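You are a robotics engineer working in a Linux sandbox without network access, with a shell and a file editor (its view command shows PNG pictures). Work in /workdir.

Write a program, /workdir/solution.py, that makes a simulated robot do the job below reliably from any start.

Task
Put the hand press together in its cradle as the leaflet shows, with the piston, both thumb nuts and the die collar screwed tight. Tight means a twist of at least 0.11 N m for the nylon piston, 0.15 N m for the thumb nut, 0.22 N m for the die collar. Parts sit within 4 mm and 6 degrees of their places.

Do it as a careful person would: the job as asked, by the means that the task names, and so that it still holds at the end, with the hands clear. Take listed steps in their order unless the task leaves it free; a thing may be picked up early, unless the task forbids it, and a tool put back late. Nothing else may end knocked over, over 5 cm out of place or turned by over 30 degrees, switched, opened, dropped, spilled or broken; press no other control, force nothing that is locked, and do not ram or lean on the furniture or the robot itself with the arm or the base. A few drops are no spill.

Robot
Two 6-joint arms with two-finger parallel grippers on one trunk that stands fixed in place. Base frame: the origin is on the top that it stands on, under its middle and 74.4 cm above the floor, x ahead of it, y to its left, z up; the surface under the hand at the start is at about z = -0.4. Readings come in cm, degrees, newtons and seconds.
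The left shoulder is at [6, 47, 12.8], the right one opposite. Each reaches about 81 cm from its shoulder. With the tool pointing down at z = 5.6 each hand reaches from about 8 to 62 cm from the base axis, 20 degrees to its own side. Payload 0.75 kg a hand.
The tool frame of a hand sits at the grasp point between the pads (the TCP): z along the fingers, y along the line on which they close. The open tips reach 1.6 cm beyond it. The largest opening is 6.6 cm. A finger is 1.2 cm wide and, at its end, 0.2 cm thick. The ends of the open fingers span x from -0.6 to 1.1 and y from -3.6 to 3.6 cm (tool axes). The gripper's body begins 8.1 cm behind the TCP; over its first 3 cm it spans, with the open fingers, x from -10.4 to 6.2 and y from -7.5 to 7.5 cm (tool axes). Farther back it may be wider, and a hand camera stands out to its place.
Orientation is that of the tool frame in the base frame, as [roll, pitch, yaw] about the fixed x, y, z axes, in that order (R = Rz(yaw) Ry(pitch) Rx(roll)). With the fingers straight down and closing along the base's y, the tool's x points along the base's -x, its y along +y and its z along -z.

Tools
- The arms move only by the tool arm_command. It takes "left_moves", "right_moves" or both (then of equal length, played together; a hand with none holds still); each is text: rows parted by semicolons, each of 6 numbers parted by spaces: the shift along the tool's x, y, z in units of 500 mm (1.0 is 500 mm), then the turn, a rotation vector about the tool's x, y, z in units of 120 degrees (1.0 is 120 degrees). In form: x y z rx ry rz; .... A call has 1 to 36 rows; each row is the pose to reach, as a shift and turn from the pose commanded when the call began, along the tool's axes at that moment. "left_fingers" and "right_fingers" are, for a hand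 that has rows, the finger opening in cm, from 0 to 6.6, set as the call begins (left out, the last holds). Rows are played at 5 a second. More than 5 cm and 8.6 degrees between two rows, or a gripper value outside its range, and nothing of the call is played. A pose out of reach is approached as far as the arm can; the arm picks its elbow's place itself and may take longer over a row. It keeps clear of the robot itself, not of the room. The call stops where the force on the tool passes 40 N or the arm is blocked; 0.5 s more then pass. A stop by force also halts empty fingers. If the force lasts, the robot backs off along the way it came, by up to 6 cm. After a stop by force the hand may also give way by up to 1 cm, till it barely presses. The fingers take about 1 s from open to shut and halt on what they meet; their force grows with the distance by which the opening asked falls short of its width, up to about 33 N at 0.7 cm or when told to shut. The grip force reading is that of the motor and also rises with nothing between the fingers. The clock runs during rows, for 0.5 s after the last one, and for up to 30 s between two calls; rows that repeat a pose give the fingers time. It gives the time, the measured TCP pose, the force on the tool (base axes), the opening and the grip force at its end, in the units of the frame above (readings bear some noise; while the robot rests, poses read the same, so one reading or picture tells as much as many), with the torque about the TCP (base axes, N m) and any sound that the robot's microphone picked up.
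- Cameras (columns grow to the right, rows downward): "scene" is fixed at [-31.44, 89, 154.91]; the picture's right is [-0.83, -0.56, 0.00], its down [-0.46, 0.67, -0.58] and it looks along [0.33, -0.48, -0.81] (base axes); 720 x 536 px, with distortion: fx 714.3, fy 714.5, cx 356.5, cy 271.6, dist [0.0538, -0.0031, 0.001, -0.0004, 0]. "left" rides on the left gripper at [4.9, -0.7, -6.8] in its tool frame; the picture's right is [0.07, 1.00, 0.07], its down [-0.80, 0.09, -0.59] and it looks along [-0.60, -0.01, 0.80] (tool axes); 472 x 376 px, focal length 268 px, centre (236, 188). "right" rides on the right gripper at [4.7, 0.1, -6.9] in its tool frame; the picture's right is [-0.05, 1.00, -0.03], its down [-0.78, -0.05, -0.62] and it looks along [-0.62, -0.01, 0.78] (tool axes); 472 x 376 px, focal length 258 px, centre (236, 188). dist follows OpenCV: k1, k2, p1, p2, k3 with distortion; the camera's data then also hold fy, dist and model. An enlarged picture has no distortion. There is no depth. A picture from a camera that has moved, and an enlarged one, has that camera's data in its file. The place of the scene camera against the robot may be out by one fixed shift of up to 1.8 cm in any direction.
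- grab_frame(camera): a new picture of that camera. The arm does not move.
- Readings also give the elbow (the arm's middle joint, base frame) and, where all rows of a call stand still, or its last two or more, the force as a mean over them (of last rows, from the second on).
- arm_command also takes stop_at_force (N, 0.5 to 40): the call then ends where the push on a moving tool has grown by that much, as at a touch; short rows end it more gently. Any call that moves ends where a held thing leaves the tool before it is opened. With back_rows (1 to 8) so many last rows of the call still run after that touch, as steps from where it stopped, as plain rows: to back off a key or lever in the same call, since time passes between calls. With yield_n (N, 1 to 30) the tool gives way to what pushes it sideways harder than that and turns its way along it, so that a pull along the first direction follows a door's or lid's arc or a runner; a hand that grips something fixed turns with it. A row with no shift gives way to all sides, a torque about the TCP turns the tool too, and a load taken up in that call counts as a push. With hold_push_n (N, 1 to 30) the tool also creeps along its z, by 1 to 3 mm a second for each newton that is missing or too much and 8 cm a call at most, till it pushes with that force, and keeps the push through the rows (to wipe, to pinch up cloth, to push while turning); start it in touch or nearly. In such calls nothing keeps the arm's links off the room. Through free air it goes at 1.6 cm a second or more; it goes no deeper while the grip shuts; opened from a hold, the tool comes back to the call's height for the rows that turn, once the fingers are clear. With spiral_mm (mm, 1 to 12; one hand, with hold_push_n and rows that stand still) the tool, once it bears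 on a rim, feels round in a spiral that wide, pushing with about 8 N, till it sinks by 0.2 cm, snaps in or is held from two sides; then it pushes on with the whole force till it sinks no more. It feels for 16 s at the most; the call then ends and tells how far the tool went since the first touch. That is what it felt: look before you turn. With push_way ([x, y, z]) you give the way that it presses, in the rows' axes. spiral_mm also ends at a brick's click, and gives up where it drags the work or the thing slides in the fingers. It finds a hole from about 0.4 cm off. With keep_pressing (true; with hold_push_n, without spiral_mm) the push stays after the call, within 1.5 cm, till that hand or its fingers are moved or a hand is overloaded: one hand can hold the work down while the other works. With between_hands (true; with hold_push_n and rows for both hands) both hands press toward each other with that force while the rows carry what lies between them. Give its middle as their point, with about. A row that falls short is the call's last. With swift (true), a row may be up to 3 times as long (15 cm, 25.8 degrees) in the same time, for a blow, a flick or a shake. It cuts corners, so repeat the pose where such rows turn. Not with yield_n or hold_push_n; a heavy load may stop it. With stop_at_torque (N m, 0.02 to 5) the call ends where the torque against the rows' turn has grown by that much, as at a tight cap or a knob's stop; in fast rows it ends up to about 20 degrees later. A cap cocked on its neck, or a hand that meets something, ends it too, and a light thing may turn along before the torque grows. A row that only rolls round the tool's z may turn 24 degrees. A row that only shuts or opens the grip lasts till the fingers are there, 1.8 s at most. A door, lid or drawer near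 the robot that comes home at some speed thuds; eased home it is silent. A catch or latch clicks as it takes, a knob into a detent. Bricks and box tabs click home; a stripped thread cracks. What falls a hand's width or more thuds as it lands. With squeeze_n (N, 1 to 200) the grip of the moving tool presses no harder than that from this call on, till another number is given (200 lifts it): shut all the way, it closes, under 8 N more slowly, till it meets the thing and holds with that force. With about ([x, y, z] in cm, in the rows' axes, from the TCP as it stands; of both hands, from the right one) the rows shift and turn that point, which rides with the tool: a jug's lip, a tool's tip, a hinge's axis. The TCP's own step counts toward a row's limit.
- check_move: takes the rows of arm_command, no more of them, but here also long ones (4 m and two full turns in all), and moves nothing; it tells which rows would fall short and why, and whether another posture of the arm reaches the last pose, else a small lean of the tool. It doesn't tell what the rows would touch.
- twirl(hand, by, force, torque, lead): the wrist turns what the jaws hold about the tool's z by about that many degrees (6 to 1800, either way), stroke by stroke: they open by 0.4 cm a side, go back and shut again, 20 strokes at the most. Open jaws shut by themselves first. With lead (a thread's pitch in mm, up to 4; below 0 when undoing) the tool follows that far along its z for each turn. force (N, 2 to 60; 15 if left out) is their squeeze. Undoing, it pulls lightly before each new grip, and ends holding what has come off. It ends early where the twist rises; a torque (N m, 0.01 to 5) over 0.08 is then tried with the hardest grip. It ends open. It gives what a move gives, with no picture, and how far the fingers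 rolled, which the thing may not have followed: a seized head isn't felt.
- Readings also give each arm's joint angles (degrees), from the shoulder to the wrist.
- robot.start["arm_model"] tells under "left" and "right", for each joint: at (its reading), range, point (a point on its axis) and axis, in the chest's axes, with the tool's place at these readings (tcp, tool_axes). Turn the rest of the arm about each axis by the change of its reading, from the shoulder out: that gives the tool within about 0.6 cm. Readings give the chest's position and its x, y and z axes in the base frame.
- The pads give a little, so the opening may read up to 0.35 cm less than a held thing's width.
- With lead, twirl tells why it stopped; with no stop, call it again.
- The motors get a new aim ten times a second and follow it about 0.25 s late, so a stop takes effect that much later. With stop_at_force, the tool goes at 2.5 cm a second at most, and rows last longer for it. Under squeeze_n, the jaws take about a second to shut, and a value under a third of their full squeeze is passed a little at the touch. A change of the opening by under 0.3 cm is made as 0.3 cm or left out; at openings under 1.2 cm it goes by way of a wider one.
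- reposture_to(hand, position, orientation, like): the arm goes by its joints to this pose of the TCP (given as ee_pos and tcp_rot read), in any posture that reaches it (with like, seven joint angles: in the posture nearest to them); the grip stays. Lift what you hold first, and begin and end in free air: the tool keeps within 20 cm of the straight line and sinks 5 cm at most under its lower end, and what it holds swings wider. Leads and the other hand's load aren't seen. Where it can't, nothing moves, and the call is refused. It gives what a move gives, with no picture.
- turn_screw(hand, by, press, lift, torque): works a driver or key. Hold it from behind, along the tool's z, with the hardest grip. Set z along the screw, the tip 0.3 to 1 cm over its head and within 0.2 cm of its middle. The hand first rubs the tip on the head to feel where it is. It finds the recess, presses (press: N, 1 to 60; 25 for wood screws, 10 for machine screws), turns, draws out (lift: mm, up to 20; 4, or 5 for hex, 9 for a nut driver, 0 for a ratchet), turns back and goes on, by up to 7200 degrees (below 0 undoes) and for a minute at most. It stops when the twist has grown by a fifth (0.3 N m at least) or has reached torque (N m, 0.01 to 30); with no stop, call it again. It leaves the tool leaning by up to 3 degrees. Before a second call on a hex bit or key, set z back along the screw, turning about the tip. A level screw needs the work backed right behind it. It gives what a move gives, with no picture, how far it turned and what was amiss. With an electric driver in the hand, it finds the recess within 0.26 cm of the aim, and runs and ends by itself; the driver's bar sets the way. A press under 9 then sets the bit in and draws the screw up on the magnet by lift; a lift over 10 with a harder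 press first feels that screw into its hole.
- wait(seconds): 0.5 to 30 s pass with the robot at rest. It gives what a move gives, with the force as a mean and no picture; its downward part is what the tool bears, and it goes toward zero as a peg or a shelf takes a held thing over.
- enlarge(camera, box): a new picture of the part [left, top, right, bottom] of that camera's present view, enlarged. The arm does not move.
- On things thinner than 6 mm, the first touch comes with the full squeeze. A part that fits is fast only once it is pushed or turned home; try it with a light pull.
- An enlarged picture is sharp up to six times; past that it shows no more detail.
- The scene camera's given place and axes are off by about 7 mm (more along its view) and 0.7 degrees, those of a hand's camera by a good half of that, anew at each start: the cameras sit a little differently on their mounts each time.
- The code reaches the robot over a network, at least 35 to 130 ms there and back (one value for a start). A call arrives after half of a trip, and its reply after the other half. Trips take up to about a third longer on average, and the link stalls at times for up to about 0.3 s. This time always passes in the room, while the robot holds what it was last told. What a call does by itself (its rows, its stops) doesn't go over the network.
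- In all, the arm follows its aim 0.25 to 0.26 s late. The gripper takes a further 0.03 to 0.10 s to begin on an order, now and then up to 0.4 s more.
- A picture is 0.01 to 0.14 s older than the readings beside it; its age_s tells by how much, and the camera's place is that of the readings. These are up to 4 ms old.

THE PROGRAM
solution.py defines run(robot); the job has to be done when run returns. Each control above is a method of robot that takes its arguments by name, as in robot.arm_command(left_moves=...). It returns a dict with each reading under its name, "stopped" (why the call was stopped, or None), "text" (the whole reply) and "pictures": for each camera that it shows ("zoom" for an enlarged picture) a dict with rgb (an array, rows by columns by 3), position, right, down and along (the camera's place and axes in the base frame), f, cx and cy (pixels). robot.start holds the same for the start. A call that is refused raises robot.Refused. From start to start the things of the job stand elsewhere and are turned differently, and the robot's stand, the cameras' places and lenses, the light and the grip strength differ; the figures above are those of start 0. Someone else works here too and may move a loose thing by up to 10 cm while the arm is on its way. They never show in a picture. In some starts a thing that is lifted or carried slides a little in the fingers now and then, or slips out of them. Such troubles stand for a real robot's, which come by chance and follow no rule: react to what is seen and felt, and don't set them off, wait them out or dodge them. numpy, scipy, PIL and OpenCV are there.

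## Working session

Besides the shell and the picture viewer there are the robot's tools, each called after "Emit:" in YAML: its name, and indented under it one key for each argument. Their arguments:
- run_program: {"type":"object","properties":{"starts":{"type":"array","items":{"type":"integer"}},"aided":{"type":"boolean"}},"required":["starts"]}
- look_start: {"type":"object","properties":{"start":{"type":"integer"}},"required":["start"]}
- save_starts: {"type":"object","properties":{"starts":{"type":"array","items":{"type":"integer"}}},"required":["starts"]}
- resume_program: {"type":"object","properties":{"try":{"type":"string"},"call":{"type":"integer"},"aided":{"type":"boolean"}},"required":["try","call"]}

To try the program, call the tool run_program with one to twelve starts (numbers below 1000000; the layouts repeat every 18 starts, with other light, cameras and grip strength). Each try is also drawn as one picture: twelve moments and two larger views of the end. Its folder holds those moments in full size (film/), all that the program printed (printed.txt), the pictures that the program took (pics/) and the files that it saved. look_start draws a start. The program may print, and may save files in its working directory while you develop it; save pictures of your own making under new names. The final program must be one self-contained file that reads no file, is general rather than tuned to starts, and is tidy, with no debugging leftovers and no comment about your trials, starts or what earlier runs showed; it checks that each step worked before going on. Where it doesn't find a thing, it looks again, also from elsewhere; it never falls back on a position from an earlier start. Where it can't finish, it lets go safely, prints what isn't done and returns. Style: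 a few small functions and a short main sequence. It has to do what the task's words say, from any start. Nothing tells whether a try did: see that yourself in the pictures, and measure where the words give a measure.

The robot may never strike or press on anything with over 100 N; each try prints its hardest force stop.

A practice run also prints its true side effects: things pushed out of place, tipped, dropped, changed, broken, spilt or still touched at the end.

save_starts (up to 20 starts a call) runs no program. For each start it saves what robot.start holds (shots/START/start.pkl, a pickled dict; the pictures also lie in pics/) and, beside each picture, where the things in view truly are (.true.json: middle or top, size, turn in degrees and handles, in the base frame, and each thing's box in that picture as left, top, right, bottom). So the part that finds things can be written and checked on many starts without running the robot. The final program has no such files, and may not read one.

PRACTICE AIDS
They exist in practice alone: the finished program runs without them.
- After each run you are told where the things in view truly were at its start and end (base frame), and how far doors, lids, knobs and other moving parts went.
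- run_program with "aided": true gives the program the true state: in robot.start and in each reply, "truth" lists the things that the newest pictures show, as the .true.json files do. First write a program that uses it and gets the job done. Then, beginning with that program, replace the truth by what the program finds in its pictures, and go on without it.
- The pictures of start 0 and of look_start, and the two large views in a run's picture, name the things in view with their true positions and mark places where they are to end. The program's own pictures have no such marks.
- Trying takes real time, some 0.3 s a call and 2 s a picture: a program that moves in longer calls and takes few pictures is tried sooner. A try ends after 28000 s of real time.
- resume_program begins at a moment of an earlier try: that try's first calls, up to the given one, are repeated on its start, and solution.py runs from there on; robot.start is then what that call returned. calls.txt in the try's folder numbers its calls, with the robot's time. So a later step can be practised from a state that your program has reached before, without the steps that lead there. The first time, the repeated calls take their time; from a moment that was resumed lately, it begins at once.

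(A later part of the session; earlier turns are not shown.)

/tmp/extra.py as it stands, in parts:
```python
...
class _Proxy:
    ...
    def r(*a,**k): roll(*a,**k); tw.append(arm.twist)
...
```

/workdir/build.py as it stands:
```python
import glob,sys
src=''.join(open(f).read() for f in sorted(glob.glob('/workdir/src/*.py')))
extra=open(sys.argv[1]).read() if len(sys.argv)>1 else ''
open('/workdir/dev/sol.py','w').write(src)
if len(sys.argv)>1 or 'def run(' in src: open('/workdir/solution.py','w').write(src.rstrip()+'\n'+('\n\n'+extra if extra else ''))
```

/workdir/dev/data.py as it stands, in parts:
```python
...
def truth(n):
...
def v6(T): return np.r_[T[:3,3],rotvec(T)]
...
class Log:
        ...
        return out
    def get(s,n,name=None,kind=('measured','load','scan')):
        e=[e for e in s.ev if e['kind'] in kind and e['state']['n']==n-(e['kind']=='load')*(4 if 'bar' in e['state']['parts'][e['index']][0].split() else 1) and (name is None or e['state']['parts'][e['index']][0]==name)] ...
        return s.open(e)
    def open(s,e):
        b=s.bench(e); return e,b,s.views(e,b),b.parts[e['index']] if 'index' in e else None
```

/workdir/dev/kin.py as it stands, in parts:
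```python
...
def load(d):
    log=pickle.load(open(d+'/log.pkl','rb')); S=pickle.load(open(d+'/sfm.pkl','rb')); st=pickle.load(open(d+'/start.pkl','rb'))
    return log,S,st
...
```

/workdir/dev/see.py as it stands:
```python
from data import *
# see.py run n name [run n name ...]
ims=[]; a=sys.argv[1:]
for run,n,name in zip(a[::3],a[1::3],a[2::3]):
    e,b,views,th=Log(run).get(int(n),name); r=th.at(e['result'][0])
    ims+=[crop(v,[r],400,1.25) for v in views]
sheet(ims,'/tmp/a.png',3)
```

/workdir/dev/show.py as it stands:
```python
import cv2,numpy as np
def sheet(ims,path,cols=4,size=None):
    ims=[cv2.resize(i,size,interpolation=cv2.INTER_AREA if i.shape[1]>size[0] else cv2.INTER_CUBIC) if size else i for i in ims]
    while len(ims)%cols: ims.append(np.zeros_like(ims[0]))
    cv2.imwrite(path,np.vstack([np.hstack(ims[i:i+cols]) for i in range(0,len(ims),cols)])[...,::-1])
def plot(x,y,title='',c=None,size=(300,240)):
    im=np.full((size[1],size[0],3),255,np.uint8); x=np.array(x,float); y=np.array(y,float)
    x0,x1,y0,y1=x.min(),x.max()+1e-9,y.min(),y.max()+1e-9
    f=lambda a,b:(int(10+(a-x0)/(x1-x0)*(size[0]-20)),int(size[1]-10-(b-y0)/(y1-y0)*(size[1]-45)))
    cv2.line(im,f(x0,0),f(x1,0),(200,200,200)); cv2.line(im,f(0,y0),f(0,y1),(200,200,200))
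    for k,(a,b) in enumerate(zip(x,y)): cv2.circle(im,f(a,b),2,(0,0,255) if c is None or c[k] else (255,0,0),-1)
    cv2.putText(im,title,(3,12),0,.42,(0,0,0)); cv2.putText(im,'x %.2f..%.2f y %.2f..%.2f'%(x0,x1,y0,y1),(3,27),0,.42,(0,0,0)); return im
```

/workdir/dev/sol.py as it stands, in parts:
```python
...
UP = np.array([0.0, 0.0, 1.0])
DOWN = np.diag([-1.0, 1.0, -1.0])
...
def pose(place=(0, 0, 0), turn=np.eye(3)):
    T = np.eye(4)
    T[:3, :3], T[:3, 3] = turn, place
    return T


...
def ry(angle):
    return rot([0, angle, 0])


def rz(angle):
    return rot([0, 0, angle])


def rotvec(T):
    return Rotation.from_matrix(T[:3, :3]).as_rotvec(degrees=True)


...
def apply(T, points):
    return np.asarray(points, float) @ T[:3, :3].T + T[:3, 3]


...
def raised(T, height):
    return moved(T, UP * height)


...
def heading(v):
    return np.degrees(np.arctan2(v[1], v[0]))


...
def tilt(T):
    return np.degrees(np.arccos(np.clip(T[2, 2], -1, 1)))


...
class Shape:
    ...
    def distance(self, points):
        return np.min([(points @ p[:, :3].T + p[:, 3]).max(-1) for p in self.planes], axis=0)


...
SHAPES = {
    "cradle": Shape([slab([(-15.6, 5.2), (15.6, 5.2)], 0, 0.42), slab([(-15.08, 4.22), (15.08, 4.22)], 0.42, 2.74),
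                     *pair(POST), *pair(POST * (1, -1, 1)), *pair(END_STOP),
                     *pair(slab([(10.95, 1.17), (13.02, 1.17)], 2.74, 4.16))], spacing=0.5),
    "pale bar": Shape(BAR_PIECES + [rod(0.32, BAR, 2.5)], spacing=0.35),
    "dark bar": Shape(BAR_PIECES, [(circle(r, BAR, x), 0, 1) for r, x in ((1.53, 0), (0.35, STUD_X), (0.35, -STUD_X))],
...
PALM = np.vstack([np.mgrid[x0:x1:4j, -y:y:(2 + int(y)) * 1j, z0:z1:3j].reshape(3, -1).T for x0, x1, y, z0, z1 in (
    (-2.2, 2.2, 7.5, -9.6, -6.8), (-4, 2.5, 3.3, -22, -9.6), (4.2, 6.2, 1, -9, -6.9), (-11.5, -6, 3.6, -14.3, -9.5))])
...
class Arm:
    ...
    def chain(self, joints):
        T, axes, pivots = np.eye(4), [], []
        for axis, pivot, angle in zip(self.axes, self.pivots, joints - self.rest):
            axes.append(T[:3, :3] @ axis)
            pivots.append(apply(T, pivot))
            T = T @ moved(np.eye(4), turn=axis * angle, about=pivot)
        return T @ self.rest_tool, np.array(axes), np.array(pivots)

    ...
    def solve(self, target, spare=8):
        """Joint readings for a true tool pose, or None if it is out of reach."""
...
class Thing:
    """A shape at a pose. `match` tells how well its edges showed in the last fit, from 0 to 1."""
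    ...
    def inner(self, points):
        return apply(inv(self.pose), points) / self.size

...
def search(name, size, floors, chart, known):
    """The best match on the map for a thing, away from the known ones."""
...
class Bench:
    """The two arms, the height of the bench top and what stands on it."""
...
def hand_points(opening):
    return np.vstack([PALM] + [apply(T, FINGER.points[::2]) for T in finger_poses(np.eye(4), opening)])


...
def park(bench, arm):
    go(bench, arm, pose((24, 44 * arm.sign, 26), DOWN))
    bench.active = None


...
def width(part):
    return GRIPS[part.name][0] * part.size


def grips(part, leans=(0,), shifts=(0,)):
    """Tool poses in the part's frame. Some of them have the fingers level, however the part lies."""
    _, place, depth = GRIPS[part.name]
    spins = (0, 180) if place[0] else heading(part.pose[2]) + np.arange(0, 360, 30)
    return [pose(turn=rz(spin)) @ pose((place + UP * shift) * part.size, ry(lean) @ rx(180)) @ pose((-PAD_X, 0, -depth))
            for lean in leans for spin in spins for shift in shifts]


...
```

```bash
cd /workdir && cat runs/031_start126/printed.txt | cut -c1-170 | head -75; echo ......; cat runs/031_start136/printed.txt | cut -c1-170 | head -50
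```

```text
 160   172 scan 30
 160   172 survey table -0.30 size 0.998 real 212 crad 0.68 (29,-2) t0 | dark 0.80 (37,39) t1 | pale 0.80 (28,40) t1 | barr 0.70 (44,-23) t13 | pist 0.76 (38,-38) t95 | c
 160   172 ===== pale bar real 212
 160   172 attempt
 175   214    see l cradle 3 m0.81 at [28.53 -1.79  4.29] moved [ 0.   -0.03  0.01] tilt 0.1 true d[-0.1 -0.1  0.2] tilt 0 yaw -90.0
 191   228    see l pale bar 3 m0.78 at [28.26 39.98  3.11] moved [ 0.03 -0.    0.13] tilt 0.1 true d[ 0.1 -0.1  0.1] tilt 0 yaw 90.0
 191   228  pick left pale bar lean 0 strain 0.3
 199   246    sink 0.77 [ 0.04 -0.03 -0.75] push 4
 205   250    hand pale bar m0.80 open 0.17 shift [-0.02 -0.    0.04] turn [ 0.1  0.2 -0.1] true d[ 0.  -0.1  0.1] tilt 1 yaw 90.0
 212   259    hand pale bar m0.82 open 0.17 shift [ 0.07  0.06 -0.02] turn [ 0.3  0.  -0.2] true d[-0.  -0.1  0.2] tilt 0 yaw 90.0
 214   263    home 0 [-0.02  0.01 -0.06] [-0.   0.  -0.3] elbow 82
 218   263    hand pale bar m0.81 open 0.17 shift [-0.01 -0.04  0.03] turn [0.  0.2 0. ] true d[-0.  -0.1  0.2] tilt 0 yaw 90.0
 222   269    sink 1.97 [ 0.04  0.03 -2.01] push 1
 226   269    hand pale bar m0.84 open 0.17 shift [-0.    0.02  0.01] turn [ 0.2 -0.1 -0. ] true d[-0.  -0.1  0.1] tilt 1 yaw 90.0
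 237   283    sink 3.39 [-0.01 -0.08 -3.24] push 7
 241   283    hand pale bar m0.79 open 0.17 shift [-0.01  0.    0.11] turn [ 0.2  0.6 -0.1] true d[-0.  -0.1  0.1] tilt 1 yaw 90.0
 241   283  lower pale bar True height -0.05
 272   303    see l cradle 3 m0.79 at [28.53 -1.79  4.34] moved [0.   0.   0.06] tilt 0.1 true d[-0.1 -0.1  0.2] tilt 0 yaw -90.0
 272   303    see l pale bar 3 m0.84 at [28.54 -1.88  5.12] moved [ 0.01 -0.1  -0.03] tilt 0.3 true d[-0.1 -0.1  0.1] tilt 0 yaw 90.0
 272   303  finish pale bar True [-0.1  -0.02 -0.09] tilt 0.3 yaw 0.0
 272   303 ===== piston real 330
 272   303 attempt
 281   323    see r piston 3 m0.72 at [ 38.45 -38.     1.94] moved [0.   0.03 0.03] tilt 96.0 true d[-0.1 -0.   0.2] tilt 96 yaw 60.0
 281   323  pick right piston lean 65 strain 4.2
 291   346    sink 0.73 [ 0.04 -0.   -0.7 ] push 2
 294   349    hand piston m0.73 open -0.18 shift [0.04 0.01 0.  ] turn [-0.1 -0.2 -0.2] true d[-0.2  0.   0.2] tilt 97 yaw 58.0
 299   362    hand piston m0.72 open -0.18 shift [ 0.03 -0.03  0.02] turn [0.  0.3 0.2] true d[-0.2  0.2  0. ] tilt 15 yaw 96.0
 305   371    sink 1.31 [ 0.02 -0.03 -0.99] push 6
 306   372  set down piston [ 15.   -27.02   3.01]
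 306   372 attempt
 322   385    see r pale bar 3 m0.80 at [28.56 -1.78  5.12] moved [0.01 0.1  0.  ] tilt 1.2 true d[-0.   0.   0.1] tilt 0 yaw 90.0
 329   398    see r piston 3 m0.62 at [ 14.9  -26.25   3.08] moved [-0.1   0.77  0.07] tilt 0.3 true d[-0.1  0.1  0.2] tilt 0 yaw 96.0
 329   398  pick right piston lean 0 strain 0.0
 338   411    sink 0.84 [ 0.02 -0.01 -0.93] push 3
 341   414    hand piston m0.56 open -0.18 shift [-0.03 -0.    0.1 ] turn [0.2 0.2 0.1] true d[-0.1  0.1  0. ] tilt 1 yaw 96.0
 345   423    hand piston m0.55 open -0.18 shift [-0.05 -0.02 -0.02] turn [0.1 0.1 0. ] true d[-0.1 -0.   0. ] tilt 1 yaw 88.0
 350   439    home 3 [ 0.01 -0.01 -0.07] [-0.2  0.1  0.1] elbow 64
 351   439    hand piston m0.61 open -0.18 shift [ 0.03  0.02 -0.02] turn [-0.1 -0.1  0. ] true d[0. 0. 0.] tilt 0 yaw 88.0
 358   447    sink 1.39 [ 0.03 -0.04 -1.21] push 1
 359   447    hand piston m0.61 open -0.18 shift [ 0.02 -0.01  0.03] turn [0.1 0.9 0.1] true d[-0.1 -0.   0.1] tilt 0 yaw 88.0
 359   447  lower piston True height 0.36
 378   460    see r pale bar 3 m0.83 at [28.51 -1.88  5.11] moved [-0.05 -0.09 -0.01] tilt 0.9 true d[ 0.  -0.1  0.1] tilt 0 yaw 90.0
 378   460    see r piston 3 m0.60 at [28.51 -1.84  8.87] moved [-0.02 -0.06  0.08] tilt 0.2 true d[ 0.  -0.   0.2] tilt 0 yaw 88.0
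 378   460  begun piston [ 0.03 -0.03  0.46] tilt 0.2 yaw -31.8
piston: the right arm was stopped: stopped in row 23 (right hand): the held thing left the tool; the commanded pose is now the measured one
 422   552 attempt
 441   561    see r pale bar 3 m0.83 at [28.55 -1.86  5.1 ] moved [ 0.05  0.01 -0.01] tilt 1.4 true d[-0.  -0.1  0.1] tilt 0 yaw 90.0
 441   561    see r piston 3 m0.61 at [28.56 -1.83  8.49] moved [ 0.05  0.02 -0.38] tilt 0.2 true d[-0.  -0.   0.2] tilt 0 yaw -35.0
 441   561  begun piston [ 0.03 -0.05  0.08] tilt 0.2 yaw -32.1
 457   592  tighten True [-0.    0.41]
 477   602    see r pale bar 3 m0.80 at [28.52 -1.82  5.07] moved [-0.04  0.05 -0.03] tilt 1.3 true d[-0.1 -0.   0.1] tilt 0 yaw 90.0
 477   602    see r piston 3 m0.56 at [28.52 -1.78  8.47] moved [-0.04  0.05  0.07] tilt 0.3 true d[-0.1  0.   0.2] tilt 0 yaw -38.0
 477   602  finish piston True [ 0.03 -0.04  0.1 ] tilt 0.3 yaw -32.8
 477   602 ===== barrel real 579
 477   602 attempt
 482   611    see r barrel 2 m0.68 at [ 43.9 -22.5   3.3] moved [-0.    0.03  0.04] tilt 13.6 true d[-0.1 -0.1  0.1] tilt 14 yaw -86.0
barrel: there is no way to take hold of the barrel
 482   611 attempt
 486   618    see r barrel 2 m0.66 at [ 43.91 -22.5    3.3 ] moved [ 0.01  0.   -0.  ] tilt 13.6 true d[-0.1 -0.1  0.1] tilt 14 yaw -86.0
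barrel: there is no way to take hold of the barrel
 486   618 attempt
 490   624    see r barrel 2 m0.68 at [ 43.88 -22.52   3.32] moved [-0.03 -0.02  0.02] tilt 13.5 true d[-0.1 -0.1  0.1] tilt 14 yaw -86.0
barrel: there is no way to take hold of the barrel
 490   624 attempt
 494   630    see r barrel 2 m0.68 at [ 43.93 -22.5    3.25] moved [ 0.05  0.02 -0.07] tilt 13.6 true d[-0.1 -0.1  0. ] tilt 14 yaw -86.0
barrel: there is no way to take hold of the barrel
 494   630 attempt
 498   636    see r barrel 2 m0.69 at [ 43.9  -22.49   3.3 ] moved [-0.03  0.01  0.06] tilt 13.5 true d[-0.1 -0.1  0.1] tilt 14 yaw -86.0
barrel: there is no way to take hold of the barrel
 498   636 attempt
 502   643    see r barrel 2 m0.69 at [ 43.92 -22.51   3.28] moved [ 0.02 -0.01 -0.02] tilt 13.6 true d[-0.1 -0.1  0.1] tilt 14 yaw -86.0
barrel: there is no way to take hold of the barrel
 502   643 attempt
 506   649    see r barrel 2 m0.67 at [ 43.93 -22.48   3.25] moved [ 0.01  0.02 -0.02] tilt 13.6 true d[-0.1 -0.1  0.1] tilt 14 yaw -86.0
barrel: there is no way to take hold of the barrel
......
 161   165 scan 30
 161   165 survey table -0.48 size 0.997 real 205 crad 0.79 (30,11) t0 | dark 0.79 (38,51) t1 | pale 0.76 (27,51) t0 | barr 0.72 (42,-9) t0 | pist 0.75 (50,-29) t104 | co
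 161   165 ===== pale bar real 205
 161   165 attempt
 176   202    see l cradle 3 m0.81 at [29.87 11.06  4.04] moved [-0.01 -0.01  0.04] tilt 0.4 true d[ 0.5 -0.3  0.1] tilt 0 yaw -87.0
 191   214    see l pale bar 3 m0.75 at [26.91 50.9   2.93] moved [ 0.03 -0.02  0.07] tilt 0.2 true d[ 0.7 -0.3  0.1] tilt 0 yaw 92.0
 191   214  pick left pale bar lean 0 strain 0.4
 198   225    sink 0.76 [ 0.01  0.03 -0.8 ] push 3
 204   228    hand pale bar m0.62 open 0.17 shift [-0.05 -0.    0.06] turn [0.  0.1 0.1] true d[ 0.7 -0.2  0.1] tilt 1 yaw 91.0
 211   237    hand pale bar m0.71 open 0.17 shift [-0.    0.02  0.02] turn [ 0.   0.3 -0.1] true d[ 0.4 -0.4 -0. ] tilt 1 yaw -87.0
 219   265    home 6 [-0.02 -0.    0.01] [0.1 0.1 0. ] elbow 107
 223   265    hand pale bar m0.77 open 0.17 shift [0.02 0.03 0.02] turn [ 0.   0.3 -0.1] true d[ 0.4 -0.4  0.1] tilt 0 yaw -87.0
 227   271    sink 2.03 [ 0.04 -0.02 -2.02] push 1
 231   271    hand pale bar m0.82 open 0.17 shift [ 0.03 -0.01 -0.01] turn [ 0.1 -0.   0. ] true d[ 0.5 -0.3  0.1] tilt 0 yaw -87.0
 243   286    sink 3.43 [ 0.07 -0.07 -3.4 ] push 4
 247   286    hand pale bar m0.87 open 0.17 shift [-0.01 -0.05  0.02] turn [ 0.1  0.3 -0. ] true d[ 0.5 -0.4  0. ] tilt 0 yaw -87.0
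 247   286  lower pale bar True height -0.09
 277   301    see l cradle 3 m0.81 at [29.88 11.09  4.08] moved [0.01 0.03 0.04] tilt 0.4 true d[ 0.5 -0.3  0.2] tilt 0 yaw -87.0
 277   301    see l pale bar 3 m0.87 at [29.89 11.06  4.88] moved [ 0.05  0.01 -0.03] tilt 0.7 true d[ 0.5 -0.3  0.1] tilt 0 yaw -87.0
 277   301  finish pale bar True [-0.02 -0.05 -0.07] tilt 0.7 yaw 0.0
 277   301 ===== piston real 333
 277   301 attempt
 286   320    see r piston 3 m0.43 at [ 49.61 -28.82   1.31] moved [-0.01 -0.   -0.03] tilt 103.3 true d[ 0.3 -0.4  0.1] tilt 104 yaw -41.0
 321   353 scan 7
 321   353  seek piston [ 49.61 -28.81   1.35] tilt 104
piston: the piston was not where it was expected
 321   353 attempt
 328   366    see r piston 3 m0.45 at [ 49.61 -28.84   1.29] moved [-0.   -0.03 -0.05] tilt 104.1 true d[ 0.3 -0.4  0.1] tilt 104 yaw -41.0
 486   527 scan 30
 486   527  seek piston [ 49.61 -28.84   1.37] tilt 104
piston: the piston was not where it was expected
 486   527 attempt
 495   563    see r piston 3 m0.47 at [ 49.6  -28.84   1.32] moved [-0.01 -0.   -0.05] tilt 103.2 true d[ 0.3 -0.4  0.1] tilt 104 yaw -41.0
 530   597 scan 7
 530   597  seek piston [ 49.61 -28.8    1.34] tilt 104
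piston: the piston was not where it was expected
 530   597 attempt
 538   610    see r piston 3 m0.50 at [ 49.61 -28.82   1.3 ] moved [-0.01 -0.02 -0.04] tilt 103.3 true d[ 0.3 -0.4  0.1] tilt 104 yaw -41.0
 696   771 scan 30
 696   771  seek piston [ 3.15 35.75  2.18] tilt 97
piston: the piston was not where it was expected
 696   771 attempt
 703   809    see l piston 2 m0.18 at [ 3.05 36.2   2.59] moved [-0.1   0.44  0.41] tilt 97.1 true d[-46.2  64.6   1.4] tilt 104 yaw -41.0
 740   850 scan 7
 740   850  seek piston [ 3.15 35.81  2.1 ] tilt 100
piston: the piston was not where it was expected
 740   850 attempt
 748   874    see l piston 2 m0.14 at [ 3.11 36.35  2.16] moved [-0.05  0.54  0.06] tilt 96.8 true d[-46.2  64.8   1. ] tilt 104 yaw -41.0
 908  1039 scan 30
 908  1039  seek piston [ 2.76 36.27  1.45] tilt 99
```

```bash
cd /workdir && python3 - <<'E'
import re
s=open('dev/data.py').read()
i=s.index("    def get(s,n"); j=s.index("    def open(s,e)")
s=s[:i]+'''    def get(s,n,name=None):
        ev=[e for e in s.ev if e['kind'] in(('measured','load') if name else('scan',)) and (not name or e['state']['parts'][e['index']][0]==name) and e['state']['n']<=n]
        return s.open(ev[-1])
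'''+s[j:]
open('dev/data.py','w').write(s)
E
cd dev && python3 see.py 031_start136 286 piston 031_start130 429 piston 031_start130 821 "dark bar"; ls /workdir/runs/031_start130 /workdir/runs/031_start130/film
```

```text
/workdir/runs/031_start130:
calls.txt
film
film.png
log0.pkl
log1.pkl
log2.pkl
pics
printed.txt
solution.py

/workdir/runs/031_start130/film:
00_0s.png
01_43s.png
02_95s.png
03_220s.png
04_337s.png
05_525s.png
06_726s.png
07_896s.png
08_1105s.png
09_1519s.png
10_1866s.png
11_2224s.png
```

View /tmp/a.png

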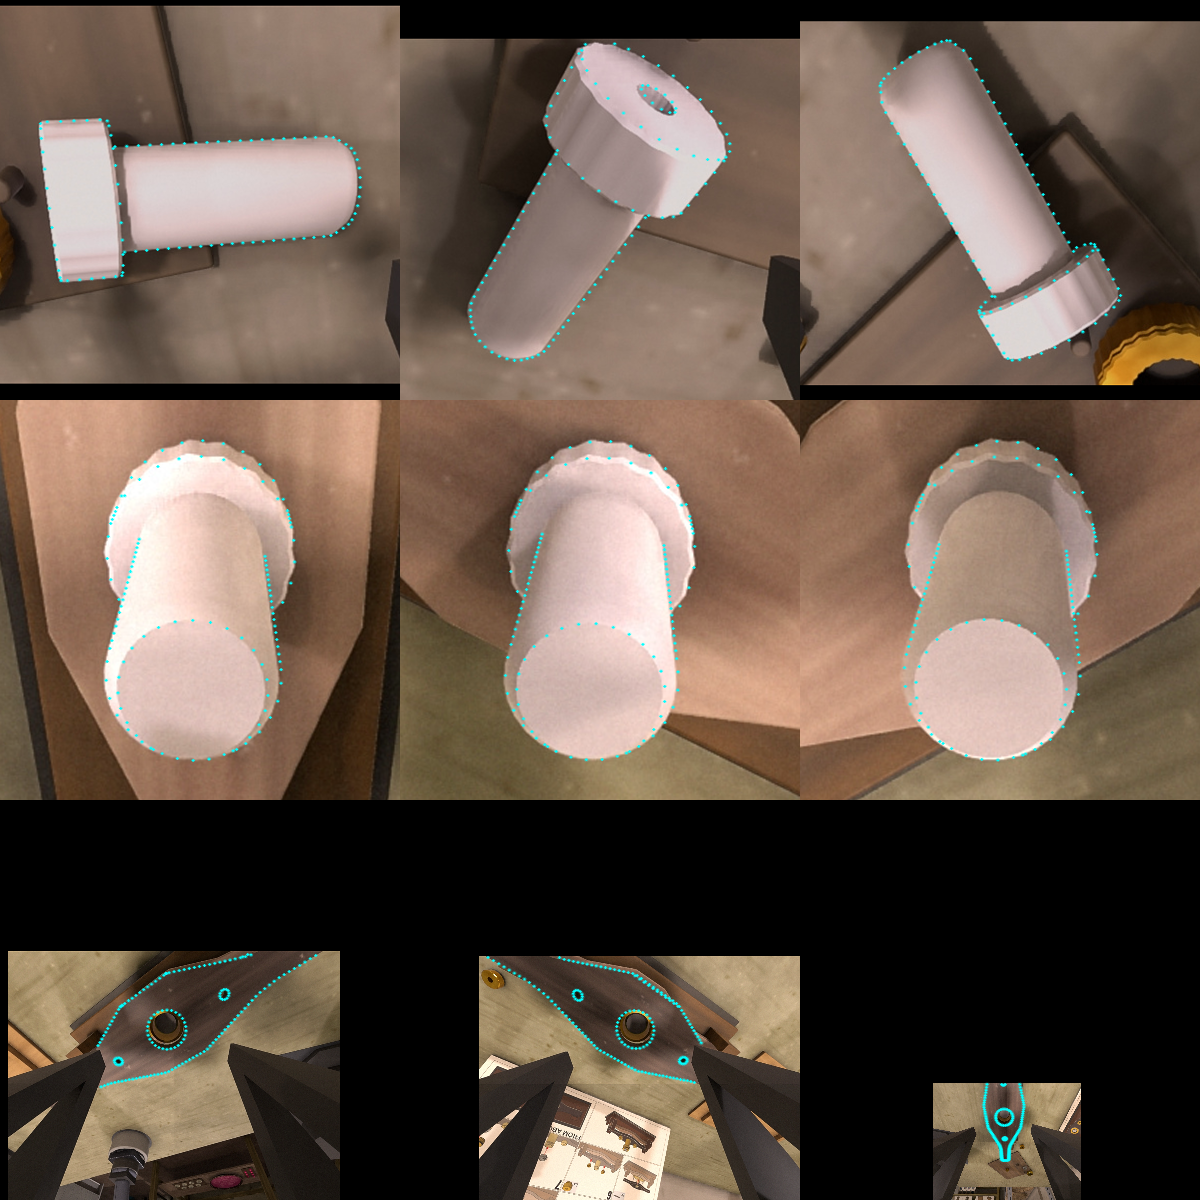

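View /workdir/runs/031_start130/film.png

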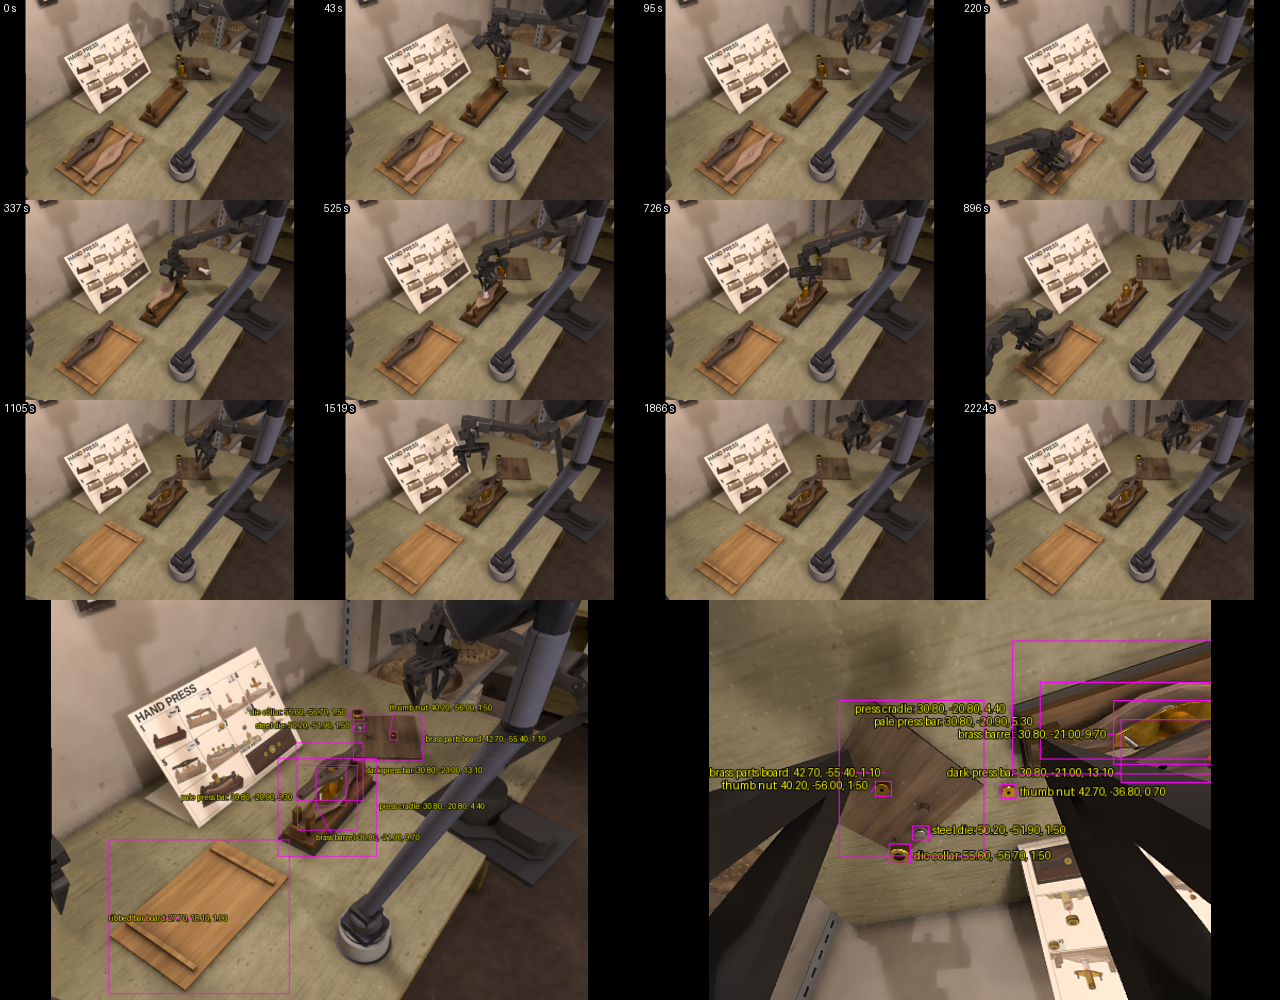

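```bash
cd /workdir && sed -n '793,806p' runs/031_start130/calls.txt | cut -c1-260; sed -n '350,358p' runs/031_start130/calls.txt | cut -c1-200; cd dev; cat > t_x.py <<'E'
from data import *
import sol
L=Log('031_start130')
e,b,v,th=L.get(352,'piston'); a=b.arms[0]; q=v[0].joints; T,ax,pv=a.chain(q); print('q',q,'wrist',pv[4],pv[3],'r',norm(pv[4,:2]-pv[0,:2]),'tool',v6(T), a.wrist_point, a.pivots, a.limits)
L=Log('031_start126')
e,b,v,th=L.get(299,'piston'); a=b.arms[0]; q=v[0].joints; T,ax,pv=a.chain(q); print('q',q,'wrist',pv[4],'r',norm(pv[4,:2]-pv[0,:2]),'tool',v6(T))
e,b,v,th=L.get(482,'barrel'); a=b.arms[0]
print([(t.name,v6(t.pose)) for t in b.fixtures])
for G in grips(th,(0,20,-20,35,-35)):
    T=th.pose@G
    if abs(T[2,1])>.3: continue
    P=apply(T,hand_points(width(th)+1)); r={t.name:(t.shape.distance(t.inner(P))*t.size) for t in b.fixtures+b.parts if t is not th}
    print('%.0f %.0f'%(180-tilt(G),heading(T[:3,0])),a.solve(T) is not None,a.solve(raised(T,4.5),5) is not None,{k:(round(x[:len(PALM)].min(),1),round(x[len(PALM):].min(),1)) for k,x in r.items() if x.min()<3})
E
python3 t_x.py
```

```text
793 1009.6 s arm_command
794 1010.8 s arm_command
795 1011.8 s arm_command
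796 1011.9 s enlarge
797 1012.0 s enlarge
798 1012.1 s enlarge
799 1012.3 s enlarge
800 1013.7 s arm_command
801 1021.0 s arm_command
802 1022.6 s arm_command
803 1023.8 s arm_command
804 1026.7 s arm_command
805 1026.8 s enlarge
806 1026.9 s enlarge
350 404.7 s arm_command
351 405.9 s arm_command
352 406.1 s enlarge
353 407.5 s arm_command
354 408.6 s arm_command
355 409.6 s arm_command
356 410.8 s arm_command
357 412.4 s arm_command
358 414.4 s arm_command
q [ -31.5   -1.3  154.3   53.9   78.5 -153.8] wrist [ 22.1  -56.89  16.19] [ 18.23 -54.51  25.09] r 18.89740698052899 tool [ 23.14 -38.97   7.4  -83.54  91.9   54.25] [ -0.01  -0.   -19.98] [[  5.99 -47.01   7.98]
 [  5.99 -47.01  12.78]
 [  6.25 -46.91  43.37]
 [ 24.86 -39.89  45.47]
 [ 34.16 -36.38  46.52]
 [ 34.04 -36.46  36.04]] [[-175.  175.]
 [-104.   70.]
 [   2.  178.]
 [-175.  175.]
 [-105.  126.]
 [-175.  175.]]
q [ 79.1  14.7 115.3 -14.8  98.8 -11. ] wrist [ 12.86 -11.31  21.03] r 36.354526569197375 tool [ 15.05 -26.61   8.37 102.47 -94.8   51.28]
[('robot', array([-0. , -0. , -0.3,  0. ,  0. ,  0. ])), ('rack', array([32.68, 39.32, -0.3 ,  0.  ,  0.  , 90.  ])), ('leaflet', array([ 43.33,   0.56,   0.45,  -0.42,   0.44, -89.77])), ('board', array([ 34.02, -33.48,  -0.33,  -0.26,  -0.01, -80.02]))]
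0 -169 True True {'leaflet': (np.float64(-4.6), np.float64(-2.4))}
0 -138 True True {'leaflet': (np.float64(-3.4), np.float64(-2.3))}
0 -108 True True {'leaflet': (np.float64(-4.1), np.float64(-1.3))}
0 -79 True True {'leaflet': (np.float64(-4.3), np.float64(-0.8))}
0 -50 True True {'leaflet': (np.float64(-3.8), np.float64(-2.1))}
0 -20 True True {'leaflet': (np.float64(-5.0), np.float64(-2.4))}
0 11 True True {'leaflet': (np.float64(-5.1), np.float64(-2.5))}
0 42 False False {'leaflet': (np.float64(-2.8), np.float64(-2.7))}
0 72 True True {'leaflet': (np.float64(-4.2), np.float64(-1.7))}
0 101 True True {'leaflet': (np.float64(-4.3), np.float64(-1.2))}
0 130 True True {'leaflet': (np.float64(-2.6), np.float64(-2.5))}
0 160 True True {'leaflet': (np.float64(-4.8), np.float64(-2.7)), 'board': (np.float64(9.8), np.float64(3.0))}
20 -169 True True {'leaflet': (np.float64(-3.7), np.float64(-2.0))}
20 -141 True True {'leaflet': (np.float64(-2.9), np.float64(-1.0)), 'board': (np.float64(8.8), np.float64(2.9))}
20 -112 True True {'leaflet': (np.float64(-3.2), np.float64(0.5))}
20 -84 True True {'leaflet': (np.float64(-2.9), np.float64(0.8))}
20 -54 True True {'leaflet': (np.float64(-3.4), np.float64(-0.5))}
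20 -23 True True {'leaflet': (np.float64(-3.5), np.float64(-1.7)), 'board': (np.float64(8.5), np.float64(2.9))}
20 11 True True {'leaflet': (np.float64(-5.0), np.float64(-2.8))}
20 44 False False {'leaflet': (np.float64(-4.8), np.float64(-3.9)), 'board': (np.float64(8.4), np.float64(2.9))}
20 76 True True {'leaflet': (np.float64(-4.9), np.float64(-3.4))}
20 106 True True {'leaflet': (np.float64(-5.2), np.float64(-3.1))}
20 134 True True {'leaflet': (np.float64(-4.5), np.float64(-3.9))}
20 163 True True {'leaflet': (np.float64(-5.0), np.float64(-3.1)), 'board': (np.float64(9.4), np.float64(2.9))}
20 -169 True True {'leaflet': (np.float64(-5.0), np.float64(-2.7))}
20 -136 True True {'leaflet': (np.float64(-5.3), np.float64(-3.6))}
20 -104 True True {'leaflet': (np.float64(-5.4), np.float64(-3.2))}
20 -74 True True {'leaflet': (np.float64(-5.5), np.float64(-2.7))}
20 -46 True True {'leaflet': (np.float64(-4.9), np.float64(-3.6))}
20 -17 True True {'leaflet': (np.float64(-5.1), np.float64(-3.1)), 'board': (np.float64(9.7), np.float64(3.0))}
20 11 True True {'leaflet': (np.float64(-3.2), np.float64(-2.1))}
20 39 True True {'leaflet': (np.float64(-1.1), np.float64(-1.3)), 'board': (np.float64(8.7), np.float64(3.0))}
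20 68 True True {'leaflet': (np.float64(-1.6), np.float64(0.4))}
20 96 True True {'leaflet': (np.float64(-1.6), np.float64(0.8))}
20 126 True True {'leaflet': (np.float64(-1.3), np.float64(-0.8))}
20 157 True True {'leaflet': (np.float64(-3.1), np.float64(-2.0))}
35 -169 True True {'leaflet': (np.float64(-2.3), np.float64(-1.7))}
35 -143 True True {'leaflet': (np.float64(-2.6), np.float64(-0.3))}
35 -116 True True {'leaflet': (np.float64(-2.3), np.float64(0.3))}
35 -88 True True {'leaflet': (np.float64(-1.9), np.float64(0.6))}
35 -59 True True {'leaflet': (np.float64(-2.6), np.float64(-0.2))}
35 -25 True True {'leaflet': (np.float64(-2.3), np.float64(-1.2))}
35 11 False False {'leaflet': (np.float64(-4.9), np.float64(-2.9))}
35 47 False False {'leaflet': (np.float64(-5.8), np.float64(-4.6))}
35 80 False False {'leaflet': (np.float64(-5.4), np.float64(-4.5))}
35 110 True True {'leaflet': (np.float64(-5.7), np.float64(-4.2))}
35 138 True True {'leaflet': (np.float64(-5.8), np.float64(-4.8))}
35 164 True True {'leaflet': (np.float64(-4.9), np.float64(-3.2))}
35 -169 False False {'leaflet': (np.float64(-4.6), np.float64(-2.9))}
35 -133 False False {'leaflet': (np.float64(-5.8), np.float64(-4.4))}
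35 -100 False False {'leaflet': (np.float64(-6.3), np.float64(-4.0))}
35 -70 True True {'leaflet': (np.float64(-6.6), np.float64(-3.9))}
35 -42 True True {'leaflet': (np.float64(-6.0), np.float64(-4.5)), 'cradle': (np.float64(1.2), np.float64(7.1))}
35 -16 True True {'leaflet': (np.float64(-5.1), np.float64(-3.2)), 'cradle': (np.float64(0.7), np.float64(7.4))}
35 11 True True {'leaflet': (np.float64(-1.6), np.float64(-1.8))}
35 37 True True {'leaflet': (np.float64(0.4), np.float64(-0.3))}
35 64 True True {'leaflet': (np.float64(0.6), np.float64(0.3))}
35 92 True True {'leaflet': (np.float64(0.8), np.float64(0.5))}
35 121 True True {'leaflet': (np.float64(-0.0), np.float64(-0.2))}
35 155 True False {'leaflet': (np.float64(-1.6), np.float64(-1.4))}
```

```bash
cd /workdir/dev; cat t_leaf.py | head -40; cat > t_x.py <<'E'
from data import *
for n in range(18):
    tr=truth(n); c=[t for t in tr if t['kind']=='cradle'][0]; l=[t for t in tr if 'leaf' in t['name'] or 'sheet' in t['name']]
    th=[Thing(*a) for a in pickle.load(open(f'/workdir/dev/cal/things{108+n}.pkl','rb')) if a[0]=='leaflet'][0]
    print(n,c['centre'],c['yaw'],[(t['name'],t['centre'],t['yaw'],t['size']) for t in l],v6(th.pose),round(th.match,2))
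for r in('031_start126','031_start130','031_start136'):
    L=Log(r); e=[e for e in L.ev if e['kind']=='state'][0]; print([(a[0],v6(a[1]),a[3]) for a in e['state']['fixtures'][2:]])
E
python3 t_x.py; ls ../runs | tr '\n' ' '; df -h /workdir | tail -1
```

```text
from data import *
ims=[]
for n in (117,121,122):
    arms,views,z=survey(n); tr=truth(n)
    b=[t for t in tr if 'leaflet' in t['name']][0]
    th=Thing('leaflet',pose([*b['centre'][:2],z],rz(b['yaw'])),1)
    vs=sorted(views,key=lambda v:-len(th.edges(v,[])[0]))[:3]
    ims+=[draw(v,[th],col=(255,0,0)) for v in vs]
sheet(ims,'/tmp/o.png',3,(660,526))
0 [28.6, -1.7, 4.1] -90.0 [('hand press leaflet', [62.0, -9.3, 12.9], -95.0, [42.0, 19.3, 26.5])] [ 61.99  -9.38   0.09  -0.33   0.17 -95.44] 0.78
1 [26.0, 4.4, 4.8] -98.0 [('hand press leaflet', [59.5, 3.4, 13.1], -101.0, [42.0, 19.3, 26.5])] [  59.94    2.72    0.11   -0.41   -0.53 -101.8 ] 0.67
2 [26.8, -14.7, 4.5] -81.0 [('hand press leaflet', [58.6, -4.2, 13.2], -86.0, [42.0, 19.3, 26.5])] [ 59.08  -4.03   0.59  -0.02  -0.16 -85.17] 0.63
3 [32.7, -10.6, 4.3] -93.0 [('hand press leaflet', [64.0, -5.2, 13.0], -89.0, [42.0, 19.3, 26.5])] [ 64.33  -4.82  -0.09  -0.49   0.33 -89.02] 0.81
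4 [30.8, -20.8, 4.4] -75.0 [] [ 61.59 -11.46   0.19  -1.59   1.13 -77.97] 0.72
5 [25.7, 9.9, 4.4] -87.0 [('hand press leaflet', [59.7, 4.1, 12.8], -91.0, [42.0, 19.3, 26.5])] [ 60.25   3.52   0.03  -0.55  -0.32 -92.15] 0.6
6 [29.9, -17.3, 3.6] -80.0 [('hand press leaflet', [61.5, -15.2, 12.4], -81.0, [42.0, 19.3, 26.5])] [ 62.07 -16.22  -0.8   -0.49   0.22 -79.86] 0.39
7 [29.3, -1.8, 4.7] -89.0 [('hand press leaflet', [61.0, 1.7, 13.3], -85.0, [42.0, 19.3, 26.5])] [ 60.99   1.97   0.22  -0.68  -0.5  -85.16] 0.62
8 [25.0, 8.2, 4.6] -87.0 [('hand press leaflet', [57.6, 3.4, 13.3], -90.0, [42.0, 19.3, 26.5])] [ 57.52   3.68   0.34  -0.15   1.34 -89.35] 0.61
9 [23.3, 3.6, 3.8] -93.0 [('hand press leaflet', [56.2, 1.4, 12.5], -99.0, [42.0, 19.3, 26.5])] [ 55.96   1.67  -0.63   0.31   0.58 -98.57] 0.67
10 [29.4, 11.4, 3.9] -87.0 [('hand press leaflet', [62.6, 8.9, 12.7], -81.0, [42.0, 19.3, 26.5])] [ 62.99   8.38  -0.01  -0.62   0.72 -81.68] 0.58
11 [26.7, -2.2, 4.6] -87.0 [('hand press leaflet', [58.6, 3.8, 13.0], -86.0, [42.0, 19.3, 26.5])] [ 59.08   4.41   0.17  -0.39   0.53 -85.62] 0.73
12 [32.9, 1.7, 4.4] -107.0 [('hand press leaflet', [61.1, 5.2, 13.0], -91.0, [42.0, 19.3, 26.5])] [ 61.12   4.79   0.07  -0.22   0.11 -91.15] 0.57
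13 [33.6, 3.3, 4.4] -124.0 [('hand press leaflet', [59.2, -3.6, 13.2], -101.0, [42.0, 19.3, 26.5])] [  58.69   -3.37    0.48    0.11    0.03 -100.3 ] 0.7
14 [25.4, -14.9, 4.0] -79.0 [('hand press leaflet', [54.4, -6.5, 12.6], -79.0, [42.0, 19.3, 26.5])] [ 54.8   -7.45  -0.36  -0.41  -0.71 -78.86] 0.6
15 [28.9, -5.1, 4.0] -87.0 [('hand press leaflet', [59.2, 1.5, 12.3], -97.0, [42.0, 19.3, 26.5])] [ 59.61   1.62  -1.13   0.01   0.12 -97.5 ] 0.61
16 [28.3, 6.6, 4.1] -97.0 [('hand press leaflet', [58.2, -0.5, 12.9], -91.0, [42.0, 19.3, 26.5])] [ 58.42  -0.27  -0.02  -0.17   0.39 -90.74] 0.78
17 [27.0, 8.6, 3.9] -115.0 [('hand press leaflet', [54.5, -5.0, 12.5], -104.0, [42.0, 19.3, 26.5])] [  54.75   -5.03   -0.32   -0.19    0.01 -104.16] 0.68
[('leaflet', array([ 43.33,   0.56,   0.45,  -0.42,   0.44, -89.77]), np.float64(0.5272638875770034)), ('board', array([ 34.02, -33.48,  -0.33,  -0.26,  -0.01, -80.02]), np.float64(0.6427429079318835))]
[('leaflet', array([ 61.54, -11.48,   0.36,  -0.56,   0.25, -78.18]), np.float64(0.8651816782410715)), ('board', array([ 42.91, -55.32,  -0.16,   0.04,  -0.05, -45.48]), np.float64(0.6987345901761144))]
[('leaflet', array([ 63.03,   8.4 ,  -0.13,  -0.74,   0.96, -81.73]), np.float64(0.5906220449231054)), ('board', array([ 39.46, -19.85,  -0.54,   0.14,   0.24, -89.03]), np.float64(0.6387697950909708))]
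002_start4 004_start0 005_start0 005_start1 006_start0 007_start108 007_start109 007_start110 007_start111 007_start112 007_start113 007_start114 007_start115 007_start116 008_start117 008_start118 008_start119 008_start120 008_start121 008_start122 008_start123 008_start124 008_start125 009_start108 010_start108 010_start109 011_start108 012_start108 013_start108 014_start108 015_start108 016_start108 017_start108 018_start108 019_start108 020_start108 021_start108 022_start108 023_start108 024_start108 025_start108 026_start108 027_start108 028_start108 029_start108 030_start108 031_start126 031_start130 031_start136 /dev/vda        252G  2.7G   79G   4% /
```

```bash
cd /workdir; mkdir -p exp; cat > exp/probe_body.py <<'E'
import pickle
def run(robot):
    b=Bench(robot); rng=np.random.default_rng(int(robot.start['right_ee_pos'][0]*100)); out=[]
    for a in b.arms[::-1]: park(b,a)
    for a in b.arms:
        n=0
        while n<350:
            r=rng.uniform(12,45); be=rng.uniform(-30,100)*-a.sign; lean=rng.choice([0,0,20,35,45,55,65])
            p=a.pivots[0]*(1,1,0)+r*rz(be)[:,0]+UP*rng.uniform(1,10)
            T=pose(p,rz(rng.uniform(0,360))@ry(lean)@rz(rng.choice([0,180]))@DOWN); q=a.solve(T)
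            if q is None or p[0]<8: continue
            n+=1; P=[a.chain(a.joints+k*(q-a.joints))[0] for k in np.linspace(0,1,13)]
            rows="; ".join(" ".join(f"{v:.5f}" for v in np.r_[S[:3,3]/50,rotvec(S)/120]) for S in [inv(P[0])@X for X in P[1:]])
            try: t=robot.check_move(**{a.side+'_moves':rows})['text']
            except robot.Refused as e: t='REFUSED '+str(e)
            out.append((a.side,T,q,t))
    pickle.dump(out,open('probe.pkl','wb')); print(out[0][3])
E
python3 build.py exp/probe_body.py
```

```text
(no output)
```

Emit:
run_program:
  starts: [0,1]
  aided: true

```text
start 0: the program ran to its end; ended at 93 s after 702 calls; force stops 0; side effects: none; picture: runs/032_start0/film.png
truly, at the start (base frame, cm): pale press bar middle [28.2, 40.1, 3.0], turned 90.0 degrees; brass barrel middle [44.0, -22.4, 3.2], turned -86.0 degrees; dark press bar middle [37.1, 38.8, 2.3], turned -90.0 degrees; steel die middle [24.0, -32.3, 1.1], turned -36.0 degrees; nylon piston middle [38.6, -38.0, 1.7], turned 60.0 degrees; thumb nut middle [32.4, -30.2, 1.1], turned 130.0 degrees; thumb nut middle [26.9, -25.8, 1.1], turned -135.0 degrees; die collar middle [29.4, -43.7, 1.2], turned -104.0 degrees; press cradle middle [28.6, -1.7, 4.1], turned -90.0 degrees; brass parts board middle [34.1, -33.4, 0.7], turned -80.0 degrees; hand press leaflet middle [62.0, -9.3, 12.9], turned -95.0 degrees; ribbed bar board middle [32.0, 39.4, 0.7], turned -97.0 degrees
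truly, at the end (base frame, cm): pale press bar middle [28.2, 40.1, 3.0], turned 90.0 degrees; brass barrel middle [44.0, -22.4, 3.2], turned -86.0 degrees; dark press bar middle [37.1, 38.8, 2.3], turned -90.0 degrees; steel die middle [24.0, -32.3, 1.1], turned -36.0 degrees; nylon piston middle [38.6, -38.0, 1.7], turned 60.0 degrees; thumb nut middle [32.4, -30.2, 1.1], turned 130.0 degrees; thumb nut middle [26.9, -25.8, 1.1], turned -135.0 degrees; die collar middle [29.4, -43.7, 1.2], turned -104.0 degrees; ribbed bar board middle [32.0, 39.4, 0.7], turned -97.0 degrees; brass parts board middle [34.1, -33.4, 0.7], turned -80.0 degrees
every row is in reach

start 1: the program ran to its end; ended at 63 s after 702 calls; force stops 0; side effects: none; picture: runs/032_start1/film.png
truly, at the start (base frame, cm): pale press bar middle [30.8, 41.9, 3.0], turned 75.0 degrees; brass barrel middle [37.7, -17.8, 4.1], turned 38.0 degrees; dark press bar middle [40.7, 35.6, 2.4], turned 77.0 degrees; steel die middle [25.2, -34.8, 1.5], turned 40.0 degrees; nylon piston middle [31.3, -35.2, 2.2], turned -142.0 degrees; thumb nut middle [20.8, -24.5, 1.5], turned 76.0 degrees; thumb nut middle [19.1, -34.0, 1.5], turned 139.0 degrees; die collar middle [38.8, -35.4, 1.4], turned 57.0 degrees; press cradle middle [26.0, 4.4, 4.8], turned -98.0 degrees; ribbed bar board middle [36.4, 39.1, 0.8], turned -116.0 degrees; brass parts board middle [28.4, -28.3, 1.1], turned -98.0 degrees; hand press leaflet middle [59.5, 3.4, 13.1], turned -101.0 degrees
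truly, at the end (base frame, cm): pale press bar middle [30.8, 41.9, 3.0], turned 75.0 degrees; brass barrel middle [37.7, -17.8, 4.1], turned 38.0 degrees; dark press bar middle [40.7, 35.6, 2.4], turned 77.0 degrees; steel die middle [25.2, -34.8, 1.5], turned 40.0 degrees; nylon piston middle [31.3, -35.2, 2.2], turned -142.0 degrees; thumb nut middle [20.8, -24.5, 1.5], turned 76.0 degrees; thumb nut middle [19.1, -34.0, 1.5], turned 139.0 degrees; die collar middle [38.8, -35.4, 1.4], turned 57.0 degrees; ribbed bar board middle [36.4, 39.1, 0.8], turned -116.0 degrees; brass parts board middle [28.4, -28.3, 1.1], turned -98.0 degrees
every row is in reach
```

```bash
cd /workdir/dev; cat > t_x.py <<'E'
from data import *
import re,collections
import matplotlib; matplotlib.use('Agg'); import matplotlib.pyplot as plt
D=sum([pickle.load(open(f'/workdir/runs/032_start{k}/probe.pkl','rb')) for k in(0,1)],[])
print(collections.Counter(re.sub(r'[\d.]+','N',d[3])[:110] for d in D).most_common(8))
b=Bench(types.SimpleNamespace(start=Log('031_start126').start)); A={a.side:a for a in b.arms}
X=[]
for s,T,q,t in D:
    a=A[s]; pv=a.chain(q)[2]; last=re.search(r'row 12: ([^;]*)',t)
    P=apply(T,hand_points(4)); d=SHAPES['robot'].distance(P).min()
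    X.append((q[2],norm(pv[4,:2]-pv[0,:2]),pv[4,2],q[4],q[5]*a.sign,d,0 if 'every row' in t else 2 if last else 1,norm(pv[4,:2]),q[1]))
X=np.array(X); print(collections.Counter(X[:,6]))
print([d[3] for d in D if 'every' not in d[3]][:2])
f,ax=plt.subplots(2,2,figsize=(11,9)); c=np.array(['g','b','r'])[X[:,6].astype(int)]; k=X[:,5]>2.3
for a_,(i,j) in zip(ax.ravel(),((0,1),(1,2),(0,7),(3,4))): a_.scatter(X[k,i],X[k,j],c=c[k],s=8); a_.set_title(f'{i} {j}'); a_.grid()
plt.tight_layout(); plt.savefig('/tmp/a.png',dpi=80)
E
python3 t_x.py
```

```text
Traceback (most recent call last):
  File "/workdir/dev/t_x.py", line 3, in <module>
    import matplotlib; matplotlib.use('Agg'); import matplotlib.pyplot as plt
    ^^^^^^^^^^^^^^^^^
ModuleNotFoundError: No module named 'matplotlib'
```

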